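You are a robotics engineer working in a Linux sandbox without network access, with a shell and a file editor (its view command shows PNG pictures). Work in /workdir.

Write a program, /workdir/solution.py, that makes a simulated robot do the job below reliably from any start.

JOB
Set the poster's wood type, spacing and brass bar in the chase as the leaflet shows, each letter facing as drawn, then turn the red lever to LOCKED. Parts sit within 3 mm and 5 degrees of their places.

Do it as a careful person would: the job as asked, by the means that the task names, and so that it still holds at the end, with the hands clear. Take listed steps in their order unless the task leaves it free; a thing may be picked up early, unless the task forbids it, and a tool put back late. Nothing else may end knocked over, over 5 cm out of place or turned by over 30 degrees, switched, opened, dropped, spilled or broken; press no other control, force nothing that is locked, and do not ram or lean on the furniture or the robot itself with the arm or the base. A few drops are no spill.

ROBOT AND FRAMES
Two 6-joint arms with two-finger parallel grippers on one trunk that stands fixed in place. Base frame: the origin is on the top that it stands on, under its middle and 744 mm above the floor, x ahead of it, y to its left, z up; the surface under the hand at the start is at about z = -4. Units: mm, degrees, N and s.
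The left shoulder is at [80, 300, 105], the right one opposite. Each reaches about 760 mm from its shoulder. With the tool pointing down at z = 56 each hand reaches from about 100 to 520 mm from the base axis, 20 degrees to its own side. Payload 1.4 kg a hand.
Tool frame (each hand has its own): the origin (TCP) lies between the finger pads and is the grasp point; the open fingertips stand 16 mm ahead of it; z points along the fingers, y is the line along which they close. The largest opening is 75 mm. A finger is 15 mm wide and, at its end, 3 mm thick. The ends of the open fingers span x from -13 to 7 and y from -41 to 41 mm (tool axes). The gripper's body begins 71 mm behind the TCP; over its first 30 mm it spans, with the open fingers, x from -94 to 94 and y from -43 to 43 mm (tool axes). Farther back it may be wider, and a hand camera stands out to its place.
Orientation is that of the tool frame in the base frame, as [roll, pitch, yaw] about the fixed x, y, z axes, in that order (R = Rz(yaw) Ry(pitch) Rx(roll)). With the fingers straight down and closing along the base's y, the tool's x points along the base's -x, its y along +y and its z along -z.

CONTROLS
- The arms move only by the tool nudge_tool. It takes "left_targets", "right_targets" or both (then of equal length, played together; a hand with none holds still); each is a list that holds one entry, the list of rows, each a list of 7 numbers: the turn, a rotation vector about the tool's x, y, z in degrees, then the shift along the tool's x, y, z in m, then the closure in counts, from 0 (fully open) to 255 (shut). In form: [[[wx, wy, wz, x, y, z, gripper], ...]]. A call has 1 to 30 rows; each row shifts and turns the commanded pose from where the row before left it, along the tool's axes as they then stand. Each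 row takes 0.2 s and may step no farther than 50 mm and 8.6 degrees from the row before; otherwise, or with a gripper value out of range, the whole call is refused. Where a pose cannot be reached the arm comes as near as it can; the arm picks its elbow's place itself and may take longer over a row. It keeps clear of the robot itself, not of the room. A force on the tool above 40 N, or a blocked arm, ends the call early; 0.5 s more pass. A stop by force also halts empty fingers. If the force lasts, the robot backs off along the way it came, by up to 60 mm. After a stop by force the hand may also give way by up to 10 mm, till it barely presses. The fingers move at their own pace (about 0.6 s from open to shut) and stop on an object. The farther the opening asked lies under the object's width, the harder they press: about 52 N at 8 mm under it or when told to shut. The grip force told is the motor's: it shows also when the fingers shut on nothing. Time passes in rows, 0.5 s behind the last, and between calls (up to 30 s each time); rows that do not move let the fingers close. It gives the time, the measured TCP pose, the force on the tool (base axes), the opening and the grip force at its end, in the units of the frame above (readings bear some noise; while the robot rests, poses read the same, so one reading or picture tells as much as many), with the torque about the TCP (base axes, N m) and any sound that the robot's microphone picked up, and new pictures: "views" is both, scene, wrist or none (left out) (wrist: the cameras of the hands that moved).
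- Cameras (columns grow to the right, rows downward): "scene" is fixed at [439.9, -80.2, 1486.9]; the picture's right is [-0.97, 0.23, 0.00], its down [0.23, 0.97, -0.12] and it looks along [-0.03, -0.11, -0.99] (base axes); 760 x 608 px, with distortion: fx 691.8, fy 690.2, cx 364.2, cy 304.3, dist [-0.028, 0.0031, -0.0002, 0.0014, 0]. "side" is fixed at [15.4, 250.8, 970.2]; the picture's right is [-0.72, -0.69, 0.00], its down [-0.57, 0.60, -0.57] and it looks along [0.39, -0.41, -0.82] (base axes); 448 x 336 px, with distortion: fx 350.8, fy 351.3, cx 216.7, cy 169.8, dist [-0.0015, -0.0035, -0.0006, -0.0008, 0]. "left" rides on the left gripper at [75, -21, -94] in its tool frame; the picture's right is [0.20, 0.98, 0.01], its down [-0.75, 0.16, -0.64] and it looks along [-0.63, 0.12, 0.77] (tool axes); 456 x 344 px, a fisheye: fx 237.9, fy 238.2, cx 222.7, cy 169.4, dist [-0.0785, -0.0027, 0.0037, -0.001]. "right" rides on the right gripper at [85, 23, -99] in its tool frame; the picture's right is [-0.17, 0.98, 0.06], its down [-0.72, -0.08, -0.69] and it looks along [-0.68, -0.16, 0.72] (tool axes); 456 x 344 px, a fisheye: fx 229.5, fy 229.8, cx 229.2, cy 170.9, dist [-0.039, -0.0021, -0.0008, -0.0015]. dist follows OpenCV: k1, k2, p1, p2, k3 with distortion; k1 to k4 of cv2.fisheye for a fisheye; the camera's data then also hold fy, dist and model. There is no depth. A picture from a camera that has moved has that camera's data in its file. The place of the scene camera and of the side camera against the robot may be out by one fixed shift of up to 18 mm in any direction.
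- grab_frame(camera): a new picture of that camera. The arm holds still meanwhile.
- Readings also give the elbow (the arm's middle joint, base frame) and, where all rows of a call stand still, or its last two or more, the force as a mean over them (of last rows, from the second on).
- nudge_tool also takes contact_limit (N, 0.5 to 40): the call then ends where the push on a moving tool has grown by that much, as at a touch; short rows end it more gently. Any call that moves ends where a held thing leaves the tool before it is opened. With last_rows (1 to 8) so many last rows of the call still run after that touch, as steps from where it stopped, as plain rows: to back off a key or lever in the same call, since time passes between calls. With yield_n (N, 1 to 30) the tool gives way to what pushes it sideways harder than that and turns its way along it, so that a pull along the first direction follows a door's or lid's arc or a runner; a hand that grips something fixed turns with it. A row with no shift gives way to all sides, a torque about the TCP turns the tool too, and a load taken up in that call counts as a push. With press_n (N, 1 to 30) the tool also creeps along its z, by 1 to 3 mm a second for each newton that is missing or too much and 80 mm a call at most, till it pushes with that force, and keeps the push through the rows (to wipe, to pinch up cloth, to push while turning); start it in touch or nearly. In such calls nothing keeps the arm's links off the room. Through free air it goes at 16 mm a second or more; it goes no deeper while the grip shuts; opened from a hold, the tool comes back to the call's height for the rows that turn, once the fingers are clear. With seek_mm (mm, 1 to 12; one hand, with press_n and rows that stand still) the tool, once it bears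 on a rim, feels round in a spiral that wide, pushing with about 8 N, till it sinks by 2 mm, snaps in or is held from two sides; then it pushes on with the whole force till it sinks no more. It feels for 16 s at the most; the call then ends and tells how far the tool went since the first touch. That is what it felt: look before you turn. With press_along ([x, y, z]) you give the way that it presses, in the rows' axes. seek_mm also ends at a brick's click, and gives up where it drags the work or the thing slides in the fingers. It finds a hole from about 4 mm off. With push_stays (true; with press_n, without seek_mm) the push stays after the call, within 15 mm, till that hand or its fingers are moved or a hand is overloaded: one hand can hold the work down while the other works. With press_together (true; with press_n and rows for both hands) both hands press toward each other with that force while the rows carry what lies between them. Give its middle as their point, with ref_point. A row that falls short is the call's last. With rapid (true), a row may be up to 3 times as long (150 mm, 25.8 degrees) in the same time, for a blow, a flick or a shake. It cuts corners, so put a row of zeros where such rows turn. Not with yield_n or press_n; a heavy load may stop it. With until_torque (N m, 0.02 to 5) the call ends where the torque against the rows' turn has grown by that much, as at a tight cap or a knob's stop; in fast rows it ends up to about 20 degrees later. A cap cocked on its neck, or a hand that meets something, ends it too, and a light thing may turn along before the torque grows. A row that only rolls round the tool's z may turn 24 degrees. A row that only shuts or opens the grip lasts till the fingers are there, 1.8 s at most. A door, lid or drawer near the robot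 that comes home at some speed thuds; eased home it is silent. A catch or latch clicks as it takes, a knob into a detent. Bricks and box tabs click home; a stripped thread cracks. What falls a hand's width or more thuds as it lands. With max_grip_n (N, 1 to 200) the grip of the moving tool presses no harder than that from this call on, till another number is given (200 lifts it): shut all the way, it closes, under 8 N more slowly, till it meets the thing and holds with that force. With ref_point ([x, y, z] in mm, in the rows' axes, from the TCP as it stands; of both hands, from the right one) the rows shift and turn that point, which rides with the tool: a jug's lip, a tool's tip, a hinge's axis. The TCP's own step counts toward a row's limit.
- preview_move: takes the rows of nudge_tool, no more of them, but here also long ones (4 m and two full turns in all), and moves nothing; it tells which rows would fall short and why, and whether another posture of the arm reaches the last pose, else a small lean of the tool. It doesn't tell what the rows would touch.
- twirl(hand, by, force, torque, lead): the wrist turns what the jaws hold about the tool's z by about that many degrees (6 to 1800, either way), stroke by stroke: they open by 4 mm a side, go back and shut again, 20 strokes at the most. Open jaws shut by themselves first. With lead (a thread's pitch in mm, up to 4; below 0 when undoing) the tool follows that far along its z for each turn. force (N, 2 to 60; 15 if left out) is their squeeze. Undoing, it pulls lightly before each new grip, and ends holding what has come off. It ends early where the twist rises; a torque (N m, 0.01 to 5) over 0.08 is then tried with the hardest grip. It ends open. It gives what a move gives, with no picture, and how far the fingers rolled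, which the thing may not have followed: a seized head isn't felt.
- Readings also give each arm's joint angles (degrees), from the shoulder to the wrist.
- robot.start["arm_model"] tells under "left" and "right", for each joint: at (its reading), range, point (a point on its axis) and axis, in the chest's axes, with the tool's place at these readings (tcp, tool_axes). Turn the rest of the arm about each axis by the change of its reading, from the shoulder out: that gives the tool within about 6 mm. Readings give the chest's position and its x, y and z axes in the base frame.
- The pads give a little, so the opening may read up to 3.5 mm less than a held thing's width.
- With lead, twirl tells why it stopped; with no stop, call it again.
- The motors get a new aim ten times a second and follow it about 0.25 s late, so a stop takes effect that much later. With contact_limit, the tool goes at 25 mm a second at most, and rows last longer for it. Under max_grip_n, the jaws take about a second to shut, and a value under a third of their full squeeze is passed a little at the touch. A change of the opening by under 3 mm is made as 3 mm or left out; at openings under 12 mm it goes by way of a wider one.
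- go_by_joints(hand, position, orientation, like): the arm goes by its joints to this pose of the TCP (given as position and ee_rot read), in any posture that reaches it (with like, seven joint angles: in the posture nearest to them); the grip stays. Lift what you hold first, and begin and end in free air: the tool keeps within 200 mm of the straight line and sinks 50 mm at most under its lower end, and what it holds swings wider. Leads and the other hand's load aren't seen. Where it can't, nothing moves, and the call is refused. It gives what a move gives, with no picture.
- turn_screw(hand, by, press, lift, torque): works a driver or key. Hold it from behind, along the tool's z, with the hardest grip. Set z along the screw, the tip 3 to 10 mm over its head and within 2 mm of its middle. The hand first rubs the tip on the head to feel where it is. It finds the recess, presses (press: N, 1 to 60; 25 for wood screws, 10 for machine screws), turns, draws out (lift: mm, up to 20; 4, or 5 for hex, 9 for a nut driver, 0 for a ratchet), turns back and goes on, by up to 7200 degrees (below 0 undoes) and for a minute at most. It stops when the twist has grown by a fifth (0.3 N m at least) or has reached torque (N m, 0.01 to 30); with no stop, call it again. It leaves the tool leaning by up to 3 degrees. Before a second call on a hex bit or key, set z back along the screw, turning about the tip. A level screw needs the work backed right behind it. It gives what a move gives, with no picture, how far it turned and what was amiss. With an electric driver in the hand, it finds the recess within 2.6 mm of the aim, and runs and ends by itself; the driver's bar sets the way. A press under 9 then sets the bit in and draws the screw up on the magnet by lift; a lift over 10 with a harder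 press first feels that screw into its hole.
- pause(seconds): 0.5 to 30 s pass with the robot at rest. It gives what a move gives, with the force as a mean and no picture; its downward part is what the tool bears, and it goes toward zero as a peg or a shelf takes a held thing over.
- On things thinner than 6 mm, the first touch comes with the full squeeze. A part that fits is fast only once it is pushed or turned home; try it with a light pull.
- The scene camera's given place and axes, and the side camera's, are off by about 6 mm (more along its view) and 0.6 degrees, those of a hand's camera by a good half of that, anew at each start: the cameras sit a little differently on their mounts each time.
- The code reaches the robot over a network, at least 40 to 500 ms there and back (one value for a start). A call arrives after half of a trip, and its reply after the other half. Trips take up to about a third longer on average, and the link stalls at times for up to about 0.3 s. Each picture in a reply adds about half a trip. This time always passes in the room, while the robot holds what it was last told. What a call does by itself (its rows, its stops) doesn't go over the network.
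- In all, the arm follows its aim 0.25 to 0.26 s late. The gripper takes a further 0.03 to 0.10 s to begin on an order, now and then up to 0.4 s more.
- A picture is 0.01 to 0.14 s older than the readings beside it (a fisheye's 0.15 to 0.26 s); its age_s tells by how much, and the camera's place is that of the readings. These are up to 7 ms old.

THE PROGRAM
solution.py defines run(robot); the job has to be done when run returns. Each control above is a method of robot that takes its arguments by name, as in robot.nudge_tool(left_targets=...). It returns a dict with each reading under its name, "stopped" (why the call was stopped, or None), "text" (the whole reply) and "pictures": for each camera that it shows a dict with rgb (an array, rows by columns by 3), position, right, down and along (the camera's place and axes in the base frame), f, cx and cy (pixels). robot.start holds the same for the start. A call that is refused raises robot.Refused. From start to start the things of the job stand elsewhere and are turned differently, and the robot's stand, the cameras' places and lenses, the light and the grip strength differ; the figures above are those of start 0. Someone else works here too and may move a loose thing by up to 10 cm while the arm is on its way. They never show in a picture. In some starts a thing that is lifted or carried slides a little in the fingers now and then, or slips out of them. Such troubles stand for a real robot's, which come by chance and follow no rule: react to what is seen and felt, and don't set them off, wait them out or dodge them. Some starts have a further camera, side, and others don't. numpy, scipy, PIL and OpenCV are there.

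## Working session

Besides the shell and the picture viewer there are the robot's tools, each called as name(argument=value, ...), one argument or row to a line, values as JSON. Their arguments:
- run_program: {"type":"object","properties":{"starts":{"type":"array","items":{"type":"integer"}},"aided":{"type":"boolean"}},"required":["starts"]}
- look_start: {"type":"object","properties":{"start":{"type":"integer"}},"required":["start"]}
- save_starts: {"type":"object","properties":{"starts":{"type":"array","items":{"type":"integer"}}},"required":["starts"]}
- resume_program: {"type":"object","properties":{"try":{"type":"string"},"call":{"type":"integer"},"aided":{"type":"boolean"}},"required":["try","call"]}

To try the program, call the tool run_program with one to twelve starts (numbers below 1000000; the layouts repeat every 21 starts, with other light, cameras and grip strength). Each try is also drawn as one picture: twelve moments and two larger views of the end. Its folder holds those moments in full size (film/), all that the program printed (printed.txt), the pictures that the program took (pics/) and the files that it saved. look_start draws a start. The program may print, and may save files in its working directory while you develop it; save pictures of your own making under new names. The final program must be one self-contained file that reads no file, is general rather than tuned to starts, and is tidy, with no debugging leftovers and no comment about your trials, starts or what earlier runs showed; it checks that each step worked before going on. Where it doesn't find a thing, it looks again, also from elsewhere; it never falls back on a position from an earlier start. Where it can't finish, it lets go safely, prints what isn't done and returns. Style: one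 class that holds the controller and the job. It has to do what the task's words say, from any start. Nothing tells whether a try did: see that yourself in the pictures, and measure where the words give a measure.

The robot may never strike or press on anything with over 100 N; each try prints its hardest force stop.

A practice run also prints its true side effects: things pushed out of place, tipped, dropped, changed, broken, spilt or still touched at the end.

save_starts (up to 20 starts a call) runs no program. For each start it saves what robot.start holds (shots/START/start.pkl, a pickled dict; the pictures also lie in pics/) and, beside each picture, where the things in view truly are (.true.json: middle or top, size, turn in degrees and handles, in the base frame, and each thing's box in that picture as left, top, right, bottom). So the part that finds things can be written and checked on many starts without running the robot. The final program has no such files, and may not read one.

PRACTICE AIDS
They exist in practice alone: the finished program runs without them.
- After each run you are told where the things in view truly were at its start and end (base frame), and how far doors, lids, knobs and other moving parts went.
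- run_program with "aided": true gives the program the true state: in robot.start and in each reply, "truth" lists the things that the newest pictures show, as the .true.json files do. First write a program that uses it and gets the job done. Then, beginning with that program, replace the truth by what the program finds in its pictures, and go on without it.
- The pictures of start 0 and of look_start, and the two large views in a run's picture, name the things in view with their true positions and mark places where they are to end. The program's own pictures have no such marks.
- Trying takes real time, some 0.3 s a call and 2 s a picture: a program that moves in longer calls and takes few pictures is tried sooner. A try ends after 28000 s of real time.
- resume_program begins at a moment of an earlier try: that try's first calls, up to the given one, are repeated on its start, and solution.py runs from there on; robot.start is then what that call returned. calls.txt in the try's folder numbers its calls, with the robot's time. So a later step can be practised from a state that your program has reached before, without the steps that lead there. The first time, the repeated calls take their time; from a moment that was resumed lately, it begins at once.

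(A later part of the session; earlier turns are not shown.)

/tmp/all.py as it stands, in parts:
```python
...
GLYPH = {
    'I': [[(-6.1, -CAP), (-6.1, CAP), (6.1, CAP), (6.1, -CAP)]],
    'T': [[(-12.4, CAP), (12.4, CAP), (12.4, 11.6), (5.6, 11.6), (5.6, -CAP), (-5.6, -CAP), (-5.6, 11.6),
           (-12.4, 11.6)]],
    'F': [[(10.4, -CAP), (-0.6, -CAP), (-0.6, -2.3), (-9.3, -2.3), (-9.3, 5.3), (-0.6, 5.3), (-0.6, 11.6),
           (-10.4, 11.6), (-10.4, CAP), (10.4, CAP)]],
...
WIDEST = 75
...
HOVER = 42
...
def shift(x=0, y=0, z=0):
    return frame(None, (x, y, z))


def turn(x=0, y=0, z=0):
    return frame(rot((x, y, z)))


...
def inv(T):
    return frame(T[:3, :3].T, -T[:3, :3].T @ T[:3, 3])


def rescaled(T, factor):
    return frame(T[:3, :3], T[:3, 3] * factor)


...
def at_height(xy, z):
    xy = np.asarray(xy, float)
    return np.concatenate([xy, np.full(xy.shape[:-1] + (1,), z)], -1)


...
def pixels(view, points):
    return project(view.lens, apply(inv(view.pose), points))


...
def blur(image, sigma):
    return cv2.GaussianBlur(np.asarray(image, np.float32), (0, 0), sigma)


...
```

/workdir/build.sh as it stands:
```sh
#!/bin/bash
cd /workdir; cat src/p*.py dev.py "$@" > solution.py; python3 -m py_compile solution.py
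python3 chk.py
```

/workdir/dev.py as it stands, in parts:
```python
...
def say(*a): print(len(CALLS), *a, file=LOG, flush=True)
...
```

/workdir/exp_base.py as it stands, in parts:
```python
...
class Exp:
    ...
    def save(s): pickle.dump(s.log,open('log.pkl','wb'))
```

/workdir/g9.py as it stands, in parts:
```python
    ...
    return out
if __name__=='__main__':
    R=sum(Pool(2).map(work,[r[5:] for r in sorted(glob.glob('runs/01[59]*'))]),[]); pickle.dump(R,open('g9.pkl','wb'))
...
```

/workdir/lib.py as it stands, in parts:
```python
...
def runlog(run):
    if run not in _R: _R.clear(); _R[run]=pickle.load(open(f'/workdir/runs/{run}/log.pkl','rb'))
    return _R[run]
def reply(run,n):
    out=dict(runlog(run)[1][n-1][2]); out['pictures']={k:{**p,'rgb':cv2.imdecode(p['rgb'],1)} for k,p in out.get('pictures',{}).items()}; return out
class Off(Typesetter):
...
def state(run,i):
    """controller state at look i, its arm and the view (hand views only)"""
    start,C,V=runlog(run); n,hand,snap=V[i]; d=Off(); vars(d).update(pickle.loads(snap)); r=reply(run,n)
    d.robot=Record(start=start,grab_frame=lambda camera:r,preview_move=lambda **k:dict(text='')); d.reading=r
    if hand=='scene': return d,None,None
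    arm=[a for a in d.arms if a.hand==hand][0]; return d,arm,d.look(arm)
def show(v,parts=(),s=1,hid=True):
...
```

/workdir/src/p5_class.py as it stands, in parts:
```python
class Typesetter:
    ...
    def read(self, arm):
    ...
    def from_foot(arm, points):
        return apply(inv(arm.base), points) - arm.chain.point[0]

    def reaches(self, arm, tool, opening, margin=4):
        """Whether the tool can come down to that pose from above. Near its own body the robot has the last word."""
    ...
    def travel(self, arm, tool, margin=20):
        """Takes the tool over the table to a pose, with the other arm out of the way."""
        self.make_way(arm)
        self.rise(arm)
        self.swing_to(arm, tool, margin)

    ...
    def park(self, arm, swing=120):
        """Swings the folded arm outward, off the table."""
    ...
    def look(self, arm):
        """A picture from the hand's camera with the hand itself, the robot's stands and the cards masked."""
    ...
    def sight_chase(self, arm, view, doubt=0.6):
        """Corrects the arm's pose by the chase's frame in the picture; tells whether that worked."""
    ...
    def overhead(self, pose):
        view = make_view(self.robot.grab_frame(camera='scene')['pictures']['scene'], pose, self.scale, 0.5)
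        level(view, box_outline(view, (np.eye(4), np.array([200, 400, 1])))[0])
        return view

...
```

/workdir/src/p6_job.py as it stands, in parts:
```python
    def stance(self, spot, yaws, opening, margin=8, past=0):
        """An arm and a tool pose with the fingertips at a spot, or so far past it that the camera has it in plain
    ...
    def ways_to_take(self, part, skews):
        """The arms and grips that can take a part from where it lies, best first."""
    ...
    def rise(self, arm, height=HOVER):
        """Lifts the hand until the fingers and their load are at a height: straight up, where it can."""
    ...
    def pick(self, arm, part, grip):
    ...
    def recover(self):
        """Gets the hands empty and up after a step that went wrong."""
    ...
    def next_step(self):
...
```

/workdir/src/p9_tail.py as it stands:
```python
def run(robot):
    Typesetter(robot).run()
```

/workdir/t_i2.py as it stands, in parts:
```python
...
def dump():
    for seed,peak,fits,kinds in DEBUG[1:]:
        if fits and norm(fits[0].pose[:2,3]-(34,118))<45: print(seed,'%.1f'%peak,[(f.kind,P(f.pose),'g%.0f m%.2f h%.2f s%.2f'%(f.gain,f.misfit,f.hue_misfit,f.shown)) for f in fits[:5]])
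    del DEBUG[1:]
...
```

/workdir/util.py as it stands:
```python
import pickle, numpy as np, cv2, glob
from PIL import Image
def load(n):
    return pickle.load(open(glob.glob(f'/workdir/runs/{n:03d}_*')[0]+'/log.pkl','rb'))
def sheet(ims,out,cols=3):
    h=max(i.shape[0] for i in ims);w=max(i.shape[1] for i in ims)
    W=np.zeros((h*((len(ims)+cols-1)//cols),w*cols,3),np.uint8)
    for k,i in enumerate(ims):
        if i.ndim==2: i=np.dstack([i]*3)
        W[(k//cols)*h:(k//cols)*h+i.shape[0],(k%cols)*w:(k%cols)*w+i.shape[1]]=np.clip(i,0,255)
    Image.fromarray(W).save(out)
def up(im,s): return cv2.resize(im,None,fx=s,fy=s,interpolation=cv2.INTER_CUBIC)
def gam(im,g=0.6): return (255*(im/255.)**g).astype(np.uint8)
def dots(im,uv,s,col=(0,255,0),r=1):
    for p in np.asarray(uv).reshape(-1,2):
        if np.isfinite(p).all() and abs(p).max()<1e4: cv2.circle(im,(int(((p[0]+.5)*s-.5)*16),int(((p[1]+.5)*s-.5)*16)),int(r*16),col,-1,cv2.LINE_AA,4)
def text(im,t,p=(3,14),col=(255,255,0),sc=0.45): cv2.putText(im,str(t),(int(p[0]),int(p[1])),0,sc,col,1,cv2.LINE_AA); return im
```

```bash
cd /workdir && export OMP_NUM_THREADS=1 && cat > t_x.py <<'E'
from lib import *
from PIL import Image
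import sys
def sceneview(run,i):
    d,_,_=state(run,i); v=d.overhead(rescaled(d.scene,d.scale)); return d,v
ims=[]
if __name__=='__main__':
  for a in sys.argv[1:]:
    if '_' in a: run=a.replace('_','_start'); continue
    i,*xy=map(int,a.split(','))
    if runlog(run)[2][i][1]=='scene':
        d,v=sceneview(run,i); c=pixels(v,np.array([*(xy or (-40,0)),0.])).astype(int); im=cv2.resize(v.rgb.astype(np.uint8)[c[1]-86:c[1]+86,c[0]-114:c[0]+114],None,fx=2,fy=2,interpolation=cv2.INTER_CUBIC)
    else:
        d,arm,v=state(run,i); im=show(v,d.loose,1,False)
    text(im,run[-3:]+':'+str(i),(5,15),(255,0,0)); ims.append(im)
  while len(ims)%3: ims.append(ims[0]*0)
  Image.fromarray(np.vstack([np.hstack(ims[k:k+3]) for k in range(0,len(ims),3)])).save('v/a.png')
E
python3 t_x.py 036_308 17 27 41 036_119 34 46 48
```

```text
(no output)
```

View /workdir/v/a.png

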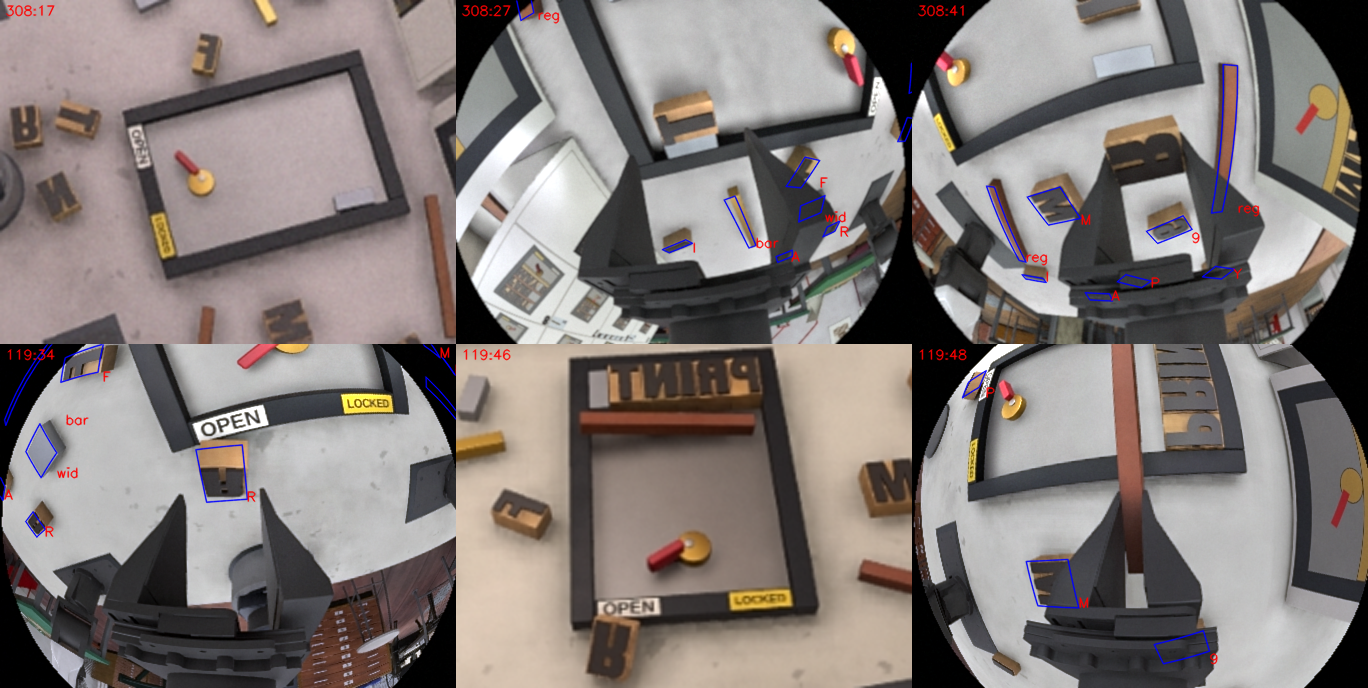

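```bash
cd /workdir && cat > j_drop.py <<'E'
def job(d):
    rng = np.random.default_rng(int(abs(d.robot.start['pictures']['scene']['position'][0]) * 100))
    def rigged():
        n = rng.choice([0, 4, 6])
        for _ in range(12):
            if sum(bool(s.part) for s in d.slots) >= n: break
            try: d.next_step()
            except RuntimeError: d.recover()
        todo = list(d.loose); todo.sort(key=lambda p: rng.random() - 0.35 * (p.kind not in GLYPH)); count = 0
        for part in todo:
            if count >= 12: break
            try:
                if not any(part is p for p in d.loose) or d.from_foot(d.arms[0], part.pose[:3, 3])[0] < 90: continue
                way = next(d.ways_to_take(part, (0,)), None)
                if not way: continue
                arm, grip = way; d.pick(arm, part, grip); d.overhead(rescaled(d.scene, d.scale)); d.rise(arm)
                spot = rng.uniform((-150, -110), (110, 110)) * d.scale
                if rng.random() < .25: spot = min(d.loose, key=lambda p: norm(p.pose[:2, 3] - part.pose[:2, 3])).pose[:2, 3] + rng.normal(0, 14, 2)
                tools = [shift(*spot, 7) @ turn(z=a) @ inv(part.seat) for a in rng.uniform(0, 7, 12)]
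                tool = next((t for t in tools if d.reaches(arm, t, 75, 15)), None)
                if tool is None: d.recover(); continue
                d.travel(arm, shift(z=HOVER + 12) @ tool)
                v = at_height(rng.normal(0, 9, 2), 0); poses = [shift(*v * k) @ arm.aim for k in (-1, -2, -1, 0, 1)]
                rows = d.rows(arm, poses, 0)
                for r in list(rows.values())[0][0][3:]: r[6] = int(max(255 * (1 - (arm.width + 7) / 75), 0))
                d.reading = d.robot.nudge_tool(**rows); d.read(arm); arm.aim = poses[-1]; arm.goal = arm.q; arm.load = None; d.grip(arm, 75); count += 1
                d.rise(arm, 70)
                for a in d.arms: d.park(a)
                d.overhead(rescaled(d.scene, d.scale)); say('DROP', part.kind, *spot.round(1), len(VIEWS) - 1)
                a0 = rng.uniform(0, 360)
                for a in (0, 120, 240):
                    try: arm, tool = d.stance(at_height(spot, 35), np.radians([a0 + a, a0 + a + 30, a0 + a - 30]), WIDEST, 15, 45)
                    except RuntimeError: continue
                    d.travel(arm, shift(z=HOVER) @ tool); say('CLOSE', d.sight_chase(arm, d.look(arm)), len(VIEWS) - 1)
            except RuntimeError as e:
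                say('RIG TROUBLE', e); d.recover()
    d.work = rigged
    d.run()
E
./build.sh j_drop.py
```

```text
(no output)
```

run_program(
  starts=[300,301,302,305,307,310,312,316],
  aided=true,
)

```text
start 300: the program ran to its end; ended at 892 s after 422 calls; force stops 0; side effects: none; picture: runs/037_start300/film.png
truly, at the start (base frame, mm): poster letter p middle [100.0, 172.0, 10.0], turned 147.0 degrees; poster letter r middle [273.0, 59.0, 10.0], turned 38.0 degrees; poster letter i middle [210.0, -317.0, 10.0], turned -29.0 degrees; poster letter n middle [258.0, -555.0, 10.0], turned 43.0 degrees; poster letter t middle [103.0, 98.0, 10.0], turned 53.0 degrees; narrow spacing block middle [123.0, -123.0, 5.0], turned -176.0 degrees; reglet strip middle [423.0, 98.0, 5.0], turned -87.0 degrees; poster letter f middle [359.0, -310.0, 10.0], turned -79.0 degrees; poster letter a middle [402.0, 233.0, 10.0], turned 170.0 degrees; poster letter i middle [94.0, -67.0, 10.0], turned -56.0 degrees; poster letter r middle [296.0, -386.0, 10.0], turned 150.0 degrees; wide spacing block middle [203.0, 245.0, 5.0], turned -108.0 degrees; reglet strip middle [144.0, -571.0, 5.0], turned -86.0 degrees; poster letter m middle [155.0, -297.0, 10.0], turned -3.0 degrees; poster letter a middle [318.0, -522.0, 10.0], turned 148.0 degrees; poster letter y middle [345.0, 4.0, 10.0], turned 88.0 degrees
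truly, at the end (base frame, mm): poster letter p middle [100.0, 172.0, 10.0], turned 147.0 degrees; poster letter r middle [273.0, 59.0, 10.0], turned 38.0 degrees; poster letter i middle [411.0, -182.0, 15.0], turned 89.0 degrees; poster letter n middle [409.0, -146.0, 15.0], turned -91.0 degrees; poster letter t middle [410.0, -113.0, 15.0], turned -91.0 degrees; narrow spacing block middle [411.0, -88.0, 11.0], turned 89.0 degrees; reglet strip middle [376.0, 90.0, 5.0], turned 179.0 degrees; poster letter f middle [240.0, -91.0, 25.0], turned 89.0 degrees; poster letter a middle [299.0, 165.0, 10.0], turned -1.0 degrees; poster letter i middle [94.0, -67.0, 10.0], turned -56.0 degrees; poster letter r middle [300.0, -108.0, 15.0], turned -7.0 degrees; wide spacing block middle [203.0, 246.0, 5.0], turned -105.0 degrees; reglet strip middle [144.0, -571.0, 5.0], turned -86.0 degrees; poster letter m middle [155.0, -297.0, 10.0], turned -3.0 degrees; poster letter a middle [318.0, -522.0, 10.0], turned 148.0 degrees; poster letter y middle [374.0, 15.0, 10.0], turned 28.0 degrees

start 301: the program ran to its end; ended at 573 s after 234 calls; force stops 0; side effects: none; picture: runs/037_start301/film.png
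truly, at the start (base frame, mm): poster letter p middle [141.0, -169.0, 12.0], turned 53.0 degrees; poster letter r middle [184.0, -22.0, 12.0], turned 50.0 degrees; poster letter i middle [615.0, -470.0, 12.0], turned -123.0 degrees; poster letter n middle [425.0, 39.0, 12.0], turned 159.0 degrees; poster letter t middle [132.0, -631.0, 12.0], turned 69.0 degrees; narrow spacing block middle [394.0, -507.0, 7.0], turned 98.0 degrees; reglet strip middle [121.0, 144.0, 7.0], turned 89.0 degrees; poster letter f middle [356.0, 26.0, 12.0], turned -111.0 degrees; poster letter a middle [203.0, -461.0, 12.0], turned 95.0 degrees; poster letter i middle [244.0, -92.0, 12.0], turned 55.0 degrees; poster letter r middle [274.0, -614.0, 12.0], turned 65.0 degrees; wide spacing block middle [207.0, -390.0, 7.0], turned -35.0 degrees; reglet strip middle [290.0, -439.0, 7.0], turned 114.0 degrees; poster letter m middle [504.0, -538.0, 12.0], turned 33.0 degrees; poster letter a middle [365.0, 131.0, 12.0], turned -10.0 degrees; poster letter y middle [386.0, -43.0, 12.0], turned -147.0 degrees
truly, at the end (base frame, mm): poster letter p middle [141.0, -169.0, 12.0], turned 53.0 degrees; poster letter r middle [184.0, -22.0, 12.0], turned 50.0 degrees; poster letter i middle [615.0, -470.0, 12.0], turned -123.0 degrees; poster letter n middle [415.0, -203.0, 17.0], turned -84.0 degrees; poster letter t middle [410.0, -172.0, 17.0], turned -84.0 degrees; narrow spacing block middle [395.0, -533.0, 9.0], turned -82.0 degrees; reglet strip middle [121.0, 144.0, 7.0], turned 89.0 degrees; poster letter f middle [320.0, 35.0, 12.0], turned -136.0 degrees; poster letter a middle [203.0, -461.0, 12.0], turned 95.0 degrees; poster letter i middle [417.0, -240.0, 17.0], turned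 -84.0 degrees; poster letter r middle [274.0, -614.0, 12.0], turned 65.0 degrees; wide spacing block middle [207.0, -390.0, 7.0], turned -35.0 degrees; reglet strip middle [184.0, -243.0, 30.0], turned -69.0 degrees; poster letter m middle [504.0, -538.0, 12.0], turned 33.0 degrees; poster letter a middle [284.0, -31.0, 12.0], turned 6.0 degrees; poster letter y middle [388.0, -44.0, 12.0], turned -147.0 degrees

start 302: the program ran to its end; ended at 1232 s after 740 calls; force stops 0; side effects: none; picture: runs/037_start302/film.png
truly, at the start (base frame, mm): poster letter p middle [307.0, 252.0, 6.0], turned 27.0 degrees; poster letter r middle [214.0, -129.0, 6.0], turned -139.0 degrees; poster letter i middle [459.0, -114.0, 6.0], turned -78.0 degrees; poster letter n middle [87.0, 31.0, 6.0], turned 16.0 degrees; poster letter t middle [145.0, 232.0, 6.0], turned 120.0 degrees; narrow spacing block middle [172.0, -17.0, 2.0], turned 50.0 degrees; reglet strip middle [396.0, 321.0, 2.0], turned 154.0 degrees; poster letter f middle [484.0, 120.0, 6.0], turned -5.0 degrees; poster letter a middle [127.0, -181.0, 6.0], turned 157.0 degrees; poster letter i middle [167.0, 134.0, 6.0], turned 35.0 degrees; poster letter r middle [259.0, 382.0, 6.0], turned 34.0 degrees; wide spacing block middle [387.0, 454.0, 2.0], turned 117.0 degrees; reglet strip middle [222.0, -373.0, 2.0], turned -175.0 degrees; poster letter m middle [212.0, -215.0, 6.0], turned 154.0 degrees; poster letter a middle [379.0, -68.0, 6.0], turned -35.0 degrees; poster letter y middle [278.0, -114.0, 6.0], turned -17.0 degrees
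truly, at the end (base frame, mm): poster letter p middle [407.0, 48.0, 10.0], turned -92.0 degrees; poster letter r middle [405.0, 75.0, 10.0], turned -92.0 degrees; poster letter i middle [302.0, -73.0, 2.0], turned 68.0 degrees; poster letter n middle [406.0, 119.0, 10.0], turned -92.0 degrees; poster letter t middle [406.0, 148.0, 10.0], turned -92.0 degrees; narrow spacing block middle [406.0, 169.0, 6.0], turned -92.0 degrees; reglet strip middle [186.0, 81.0, 15.0], turned 49.0 degrees; poster letter f middle [430.0, 280.0, 6.0], turned -2.0 degrees; poster letter a middle [128.0, -180.0, 6.0], turned 158.0 degrees; poster letter i middle [408.0, 96.0, 10.0], turned -92.0 degrees; poster letter r middle [361.0, 212.0, 9.0], turned 92.0 degrees; wide spacing block middle [329.0, 282.0, 2.0], turned -1.0 degrees; reglet strip middle [297.0, -41.0, 2.0], turned -151.0 degrees; poster letter m middle [125.0, -123.0, 15.0], turned -7.0 degrees; poster letter a middle [371.0, -68.0, 6.0], turned -2.0 degrees; poster letter y middle [265.0, -115.0, 6.0], turned -37.0 degrees

start 305: the program ran to its end; ended at 962 s after 491 calls; force stops 0; side effects: none; picture: runs/037_start305/film.png
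truly, at the start (base frame, mm): poster letter p middle [490.0, -31.0, 9.0], turned 9.0 degrees; poster letter r middle [135.0, -70.0, 9.0], turned -79.0 degrees; poster letter i middle [281.0, 319.0, 9.0], turned -166.0 degrees; poster letter n middle [305.0, -423.0, 9.0], turned -41.0 degrees; poster letter t middle [447.0, -276.0, 9.0], turned 57.0 degrees; narrow spacing block middle [219.0, 335.0, 4.0], turned -150.0 degrees; reglet strip middle [469.0, 218.0, 4.0], turned -90.0 degrees; poster letter f middle [295.0, 93.0, 9.0], turned 44.0 degrees; poster letter a middle [370.0, 222.0, 9.0], turned -14.0 degrees; poster letter i middle [137.0, 262.0, 9.0], turned -151.0 degrees; poster letter r middle [409.0, 271.0, 9.0], turned 87.0 degrees; wide spacing block middle [184.0, 134.0, 4.0], turned -126.0 degrees; reglet strip middle [139.0, -568.0, 4.0], turned -12.0 degrees; poster letter m middle [192.0, -331.0, 9.0], turned 153.0 degrees; poster letter a middle [380.0, -231.0, 9.0], turned -27.0 degrees; poster letter y middle [271.0, -249.0, 9.0], turned -29.0 degrees
truly, at the end (base frame, mm): poster letter p middle [145.0, -215.0, 9.0], turned 118.0 degrees; poster letter r middle [135.0, -70.0, 9.0], turned -79.0 degrees; poster letter i middle [308.0, -68.0, 14.0], turned -147.0 degrees; poster letter n middle [406.0, -68.0, 14.0], turned 86.0 degrees; poster letter t middle [404.0, -36.0, 14.0], turned -95.0 degrees; narrow spacing block middle [407.0, -12.0, 10.0], turned 85.0 degrees; reglet strip middle [467.0, 227.0, 3.0], turned -88.0 degrees; poster letter f middle [334.0, 98.0, 9.0], turned -5.0 degrees; poster letter a middle [430.0, 180.0, 9.0], turned -15.0 degrees; poster letter i middle [399.0, -107.0, 14.0], turned -89.0 degrees;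 poster letter r middle [394.0, 13.0, 29.0], turned -64.0 degrees; wide spacing block middle [417.0, -106.0, 33.0], turned 112.0 degrees; reglet strip middle [139.0, -568.0, 4.0], turned -12.0 degrees; poster letter m middle [304.0, -122.0, 14.0], turned -98.0 degrees; poster letter a middle [211.0, 60.0, 9.0], turned 81.0 degrees; poster letter y middle [326.0, -228.0, 13.0], turned 157.0 degrees

start 307: the program ran to its end; ended at 796 s after 355 calls; force stops 0; side effects: none; picture: runs/037_start307/film.png
truly, at the start (base frame, mm): poster letter p middle [75.0, 158.0, 6.0], turned -150.0 degrees; poster letter r middle [115.0, 75.0, 6.0], turned 57.0 degrees; poster letter i middle [220.0, -140.0, 6.0], turned 14.0 degrees; poster letter n middle [347.0, -358.0, 6.0], turned -66.0 degrees; poster letter t middle [369.0, 167.0, 6.0], turned 104.0 degrees; narrow spacing block middle [60.0, -151.0, 2.0], turned 116.0 degrees; reglet strip middle [418.0, 258.0, 2.0], turned -87.0 degrees; poster letter f middle [324.0, 306.0, 6.0], turned 175.0 degrees; poster letter a middle [477.0, 162.0, 6.0], turned 88.0 degrees; poster letter i middle [376.0, 234.0, 6.0], turned -156.0 degrees; poster letter r middle [414.0, -270.0, 6.0], turned 171.0 degrees; wide spacing block middle [193.0, 181.0, 2.0], turned -16.0 degrees; reglet strip middle [371.0, -152.0, 2.0], turned -98.0 degrees; poster letter m middle [302.0, -111.0, 6.0], turned -136.0 degrees; poster letter a middle [149.0, -38.0, 6.0], turned 12.0 degrees; poster letter y middle [376.0, 419.0, 6.0], turned -50.0 degrees
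truly, at the end (base frame, mm): poster letter p middle [75.0, 158.0, 6.0], turned -150.0 degrees; poster letter r middle [115.0, 75.0, 6.0], turned 57.0 degrees; poster letter i middle [220.0, -140.0, 6.0], turned 14.0 degrees; poster letter n middle [347.0, -358.0, 6.0], turned -66.0 degrees; poster letter t middle [466.0, 270.0, 6.0], turned -27.0 degrees; narrow spacing block middle [60.0, -151.0, 2.0], turned 116.0 degrees; reglet strip middle [394.0, 37.0, 6.0], turned 119.0 degrees; poster letter f middle [324.0, 306.0, 6.0], turned 175.0 degrees; poster letter a middle [389.0, 267.0, 6.0], turned 175.0 degrees; poster letter i middle [359.0, 226.0, 2.0], turned 24.0 degrees; poster letter r middle [299.0, 74.0, 11.0], turned 74.0 degrees; wide spacing block middle [192.0, 182.0, 2.0], turned -15.0 degrees; reglet strip middle [191.0, 142.0, 2.0], turned 174.0 degrees; poster letter m middle [267.0, -120.0, 6.0], turned -165.0 degrees; poster letter a middle [149.0, -38.0, 6.0], turned 12.0 degrees; poster letter y middle [360.0, -13.0, 11.0], turned 25.0 degrees

start 310: the program ran to its end; ended at 920 s after 514 calls; force stops 0; side effects: none; picture: runs/037_start310/film.png
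truly, at the start (base frame, mm): poster letter p middle [388.0, -132.0, 7.0], turned 174.0 degrees; poster letter r middle [250.0, 49.0, 7.0], turned -14.0 degrees; poster letter i middle [100.0, 546.0, 7.0], turned 158.0 degrees; poster letter n middle [444.0, 474.0, 7.0], turned -148.0 degrees; poster letter t middle [128.0, 228.0, 7.0], turned -116.0 degrees; narrow spacing block middle [356.0, 410.0, 2.0], turned 53.0 degrees; reglet strip middle [168.0, 431.0, 2.0], turned -36.0 degrees; poster letter f middle [338.0, 610.0, 7.0], turned 154.0 degrees; poster letter a middle [126.0, 36.0, 7.0], turned -73.0 degrees; poster letter i middle [237.0, 514.0, 7.0], turned -176.0 degrees; poster letter r middle [171.0, -176.0, 7.0], turned -118.0 degrees; wide spacing block middle [323.0, 58.0, 2.0], turned 127.0 degrees; reglet strip middle [345.0, -190.0, 2.0], turned 107.0 degrees; poster letter m middle [105.0, 153.0, 7.0], turned 165.0 degrees; poster letter a middle [354.0, -70.0, 7.0], turned -156.0 degrees; poster letter y middle [307.0, 536.0, 7.0], turned 42.0 degrees
truly, at the end (base frame, mm): poster letter p middle [403.0, -101.0, 9.0], turned 132.0 degrees; poster letter r middle [179.0, 95.0, 7.0], turned 80.0 degrees; poster letter i middle [100.0, 546.0, 7.0], turned 158.0 degrees; poster letter n middle [401.0, 249.0, 12.0], turned 91.0 degrees; poster letter t middle [400.0, 282.0, 12.0], turned -89.0 degrees; narrow spacing block middle [399.0, 307.0, 8.0], turned -89.0 degrees; reglet strip middle [253.0, 410.0, 2.0], turned -36.0 degrees; poster letter f middle [292.0, 267.0, 12.0], turned -94.0 degrees; poster letter a middle [126.0, 36.0, 7.0], turned -73.0 degrees; poster letter i middle [400.0, 213.0, 12.0], turned 90.0 degrees; poster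 letter r middle [301.0, -95.0, 10.0], turned -90.0 degrees; wide spacing block middle [137.0, 293.0, 2.0], turned -69.0 degrees; reglet strip middle [322.0, -214.0, 2.0], turned 1.0 degrees; poster letter m middle [105.0, 153.0, 7.0], turned 165.0 degrees; poster letter a middle [319.0, -38.0, 7.0], turned 0.0 degrees; poster letter y middle [251.0, 196.0, 12.0], turned -63.0 degrees

start 312: the program ran to its end; ended at 1062 s after 468 calls; force stops 0; side effects: none; picture: runs/037_start312/film.png
truly, at the start (base frame, mm): poster letter p middle [203.0, -135.0, 4.0], turned -23.0 degrees; poster letter r middle [69.0, 99.0, 4.0], turned -26.0 degrees; poster letter i middle [171.0, 336.0, 4.0], turned 39.0 degrees; poster letter n middle [330.0, 326.0, 4.0], turned -70.0 degrees; poster letter t middle [230.0, -55.0, 4.0], turned 64.0 degrees; narrow spacing block middle [362.0, 230.0, 0.0], turned 132.0 degrees; reglet strip middle [420.0, 366.0, 0.0], turned 92.0 degrees; poster letter f middle [368.0, 487.0, 4.0], turned -43.0 degrees; poster letter a middle [311.0, 249.0, 4.0], turned 107.0 degrees; poster letter i middle [80.0, -70.0, 4.0], turned 84.0 degrees; poster letter r middle [337.0, -98.0, 4.0], turned 106.0 degrees; wide spacing block middle [261.0, -229.0, 0.0], turned 38.0 degrees; reglet strip middle [226.0, -381.0, 0.0], turned -178.0 degrees; poster letter m middle [237.0, 351.0, 4.0], turned 88.0 degrees; poster letter a middle [195.0, -206.0, 4.0], turned -23.0 degrees; poster letter y middle [127.0, 149.0, 4.0], turned -74.0 degrees
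truly, at the end (base frame, mm): poster letter p middle [262.0, -159.0, 4.0], turned -1.0 degrees; poster letter r middle [69.0, 99.0, 4.0], turned -26.0 degrees; poster letter i middle [377.0, 71.0, 9.0], turned -93.0 degrees; poster letter n middle [379.0, 104.0, 9.0], turned 87.0 degrees; poster letter t middle [382.0, 134.0, 9.0], turned -93.0 degrees; narrow spacing block middle [383.0, 156.0, 5.0], turned -93.0 degrees; reglet strip middle [359.0, -18.0, 0.0], turned -6.0 degrees; poster letter f middle [119.0, 394.0, 4.0], turned 179.0 degrees; poster letter a middle [407.0, -48.0, 4.0], turned 85.0 degrees; poster letter i middle [80.0, -70.0, 4.0], turned 84.0 degrees; poster letter r middle [411.0, 180.0, 23.0], turned 0.0 degrees; wide spacing block middle [268.0, -53.0, 0.0], turned -3.0 degrees; reglet strip middle [266.0, -157.0, 22.0], turned 173.0 degrees; poster letter m middle [237.0, 351.0, 4.0], turned 88.0 degrees; poster letter a middle [293.0, 16.0, 23.0], turned -36.0 degrees; poster letter y middle [127.0, 149.0, 4.0], turned -74.0 degrees

start 316: the program ran to its end; ended at 1132 s after 694 calls; force stops 0; side effects: none; picture: runs/037_start316/film.png
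truly, at the start (base frame, mm): poster letter p middle [390.0, -94.0, 2.0], turned -100.0 degrees; poster letter r middle [336.0, 200.0, 2.0], turned -78.0 degrees; poster letter i middle [455.0, -106.0, 2.0], turned -17.0 degrees; poster letter n middle [426.0, -559.0, 2.0], turned -166.0 degrees; poster letter t middle [226.0, 179.0, 2.0], turned 156.0 degrees; narrow spacing block middle [37.0, -127.0, -2.0], turned 74.0 degrees; reglet strip middle [337.0, 129.0, -2.0], turned 18.0 degrees; poster letter f middle [294.0, -486.0, 2.0], turned -144.0 degrees; poster letter a middle [192.0, 63.0, 2.0], turned 22.0 degrees; poster letter i middle [122.0, -379.0, 2.0], turned -128.0 degrees; poster letter r middle [323.0, -416.0, 2.0], turned -86.0 degrees; wide spacing block middle [221.0, -669.0, -2.0], turned 135.0 degrees; reglet strip middle [246.0, -589.0, -2.0], turned -4.0 degrees; poster letter m middle [412.0, -441.0, 2.0], turned -65.0 degrees; poster letter a middle [420.0, -379.0, 2.0], turned -87.0 degrees; poster letter y middle [332.0, -43.0, 2.0], turned -29.0 degrees
truly, at the end (base frame, mm): poster letter p middle [357.0, -277.0, 9.0], turned -87.0 degrees; poster letter r middle [266.0, 111.0, 3.0], turned -143.0 degrees; poster letter i middle [371.0, -245.0, 7.0], turned 91.0 degrees; poster letter n middle [370.0, -211.0, 7.0], turned 91.0 degrees; poster letter t middle [370.0, -181.0, 7.0], turned -89.0 degrees; narrow spacing block middle [369.0, -158.0, 3.0], turned -89.0 degrees; reglet strip middle [265.0, -28.0, -2.0], turned 0.0 degrees; poster letter f middle [172.0, -676.0, 3.0], turned 34.0 degrees; poster letter a middle [360.0, -86.0, 3.0], turned -94.0 degrees; poster letter i middle [122.0, -379.0, 2.0], turned -128.0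 degrees; poster letter r middle [266.0, -196.0, 7.0], turned -159.0 degrees; wide spacing block middle [228.0, -596.0, 6.0], turned -45.0 degrees; reglet strip middle [180.0, -107.0, -2.0], turned 175.0 degrees; poster letter m middle [262.0, -252.0, 7.0], turned 123.0 degrees; poster letter a middle [193.0, -257.0, 16.0], turned -80.0 degrees; poster letter y middle [307.0, -260.0, 17.0], turned 81.0 degrees
```

```bash
cd /workdir && export OMP_NUM_THREADS=1 && cat > mkdrops.py <<'E'
from t_x import *
import re
D=[]
for f in sorted(glob.glob('runs/037_*/log.txt')):
    run=f.split('/')[1]; log=open(f).read(); start,C,V=runlog(run)
    for block in log.split(' DROP ')[1:]:
        w=block.split('\n')[0].split(); i=int(w[-1]); kind=' '.join(w[:-3]); spot=np.array(w[-3:-1],float)
        d,v=sceneview(run,i)
        hist=[reply(run,V[k][0])['pictures']['scene']['rgb'] for k in range(i) if V[k][1]=='scene']
        views=[]
        for ok,k in re.findall(r'CLOSE (\w+) (\d+)',block):
            c=state(run,int(k))[2]; c.sighted=ok=='True'; views.append(c)
        pickle.dump(Record(run=run,i=i,kind=kind,spot=spot,d={k:x for k,x in vars(d).items() if k not in('robot','reading')},v=v,hist=hist,views=views,truth=reply(run,V[i][0]).get('truth')),open(f'/tmp/drop{len(D)}.pkl','wb')); D.append(kind)
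print(len(D),D); print(reply(run,V[i][0]).get('truth')[:2] if isinstance(reply(run,V[i][0]).get('truth'),list) else str(reply(run,V[i][0]).get('truth'))[:600])
E
python3 mkdrops.py; df -h /tmp | tail -1
cat > t_nov.py <<'E'
from lib import *
from PIL import Image
def drop(n):
    r=pickle.load(open(f'/tmp/drop{n}.pkl','rb')); d=Off(); vars(d).update(r.d); r.d=d; return r
if __name__=='__main__':
  ims=[]
  for n in range(0,96,3):
    try: r=drop(n)
    except: break
    v=r.v; now=np.log(v.rgb+20)
    nov=np.min([norm(blur(now-np.log(h+20.),1),axis=2) for h in r.hist],0)
    c=pixels(v,at_height(r.spot,0)).astype(int); cr=lambda a: cv2.resize(cv2.getRectSubPix(a.astype(np.uint8),(90,90),(float(c[0]),float(c[1]))),None,fx=2,fy=2)
    a=cr(v.rgb); text(a,f'{n} {r.kind}',(3,12),(255,0,0)); ims.append(np.hstack([a,cr(np.dstack([np.clip(nov*700,0,255)]*3))]))
  while len(ims)%4: ims.append(ims[0]*0)
  Image.fromarray(np.vstack([np.hstack(ims[k:k+4]) for k in range(0,len(ims),4)])).save('v/a.png')
E
python3 t_nov.py
```

```text
55 ['narrow', 'F', 'R', 'reglet', 'F', 'reglet', 'R', '9', 'narrow', 'M', 'I', 'Y', 'wide', 'M', 'reglet', 'Y', 'P', 'bar', 'A', 'I', 'reglet', 'bar', 'Y', 'reglet', 'T', '9', 'A', 'R', 'R', 'F', 'P', 'Y', 'R', 'bar', 'narrow', 'narrow', 'reglet', 'A', 'F', '9', 'R', 'A', 'bar', 'reglet', 'reglet', 'narrow', 'wide', 'M', 'Y', 'A', 'R', 'P', 'R', 'A', 'F']
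[{'name': 'poster letter p', 'centre': [357.0, -277.0, 9.0], 'size': [27.0, 42.0, 23.0], 'yaw': -87.0, 'tilt': 90, 'foot_top_z': [-4.0, 23.0]}, {'name': 'poster letter r', 'centre': [266.0, 111.0, 3.0], 'size': [30.0, 42.0, 23.0], 'yaw': -143.0, 'tilt': 180, 'foot_top_z': [-9.0, 14.0]}]
/dev/vda        252G   16G   66G  19% /
```

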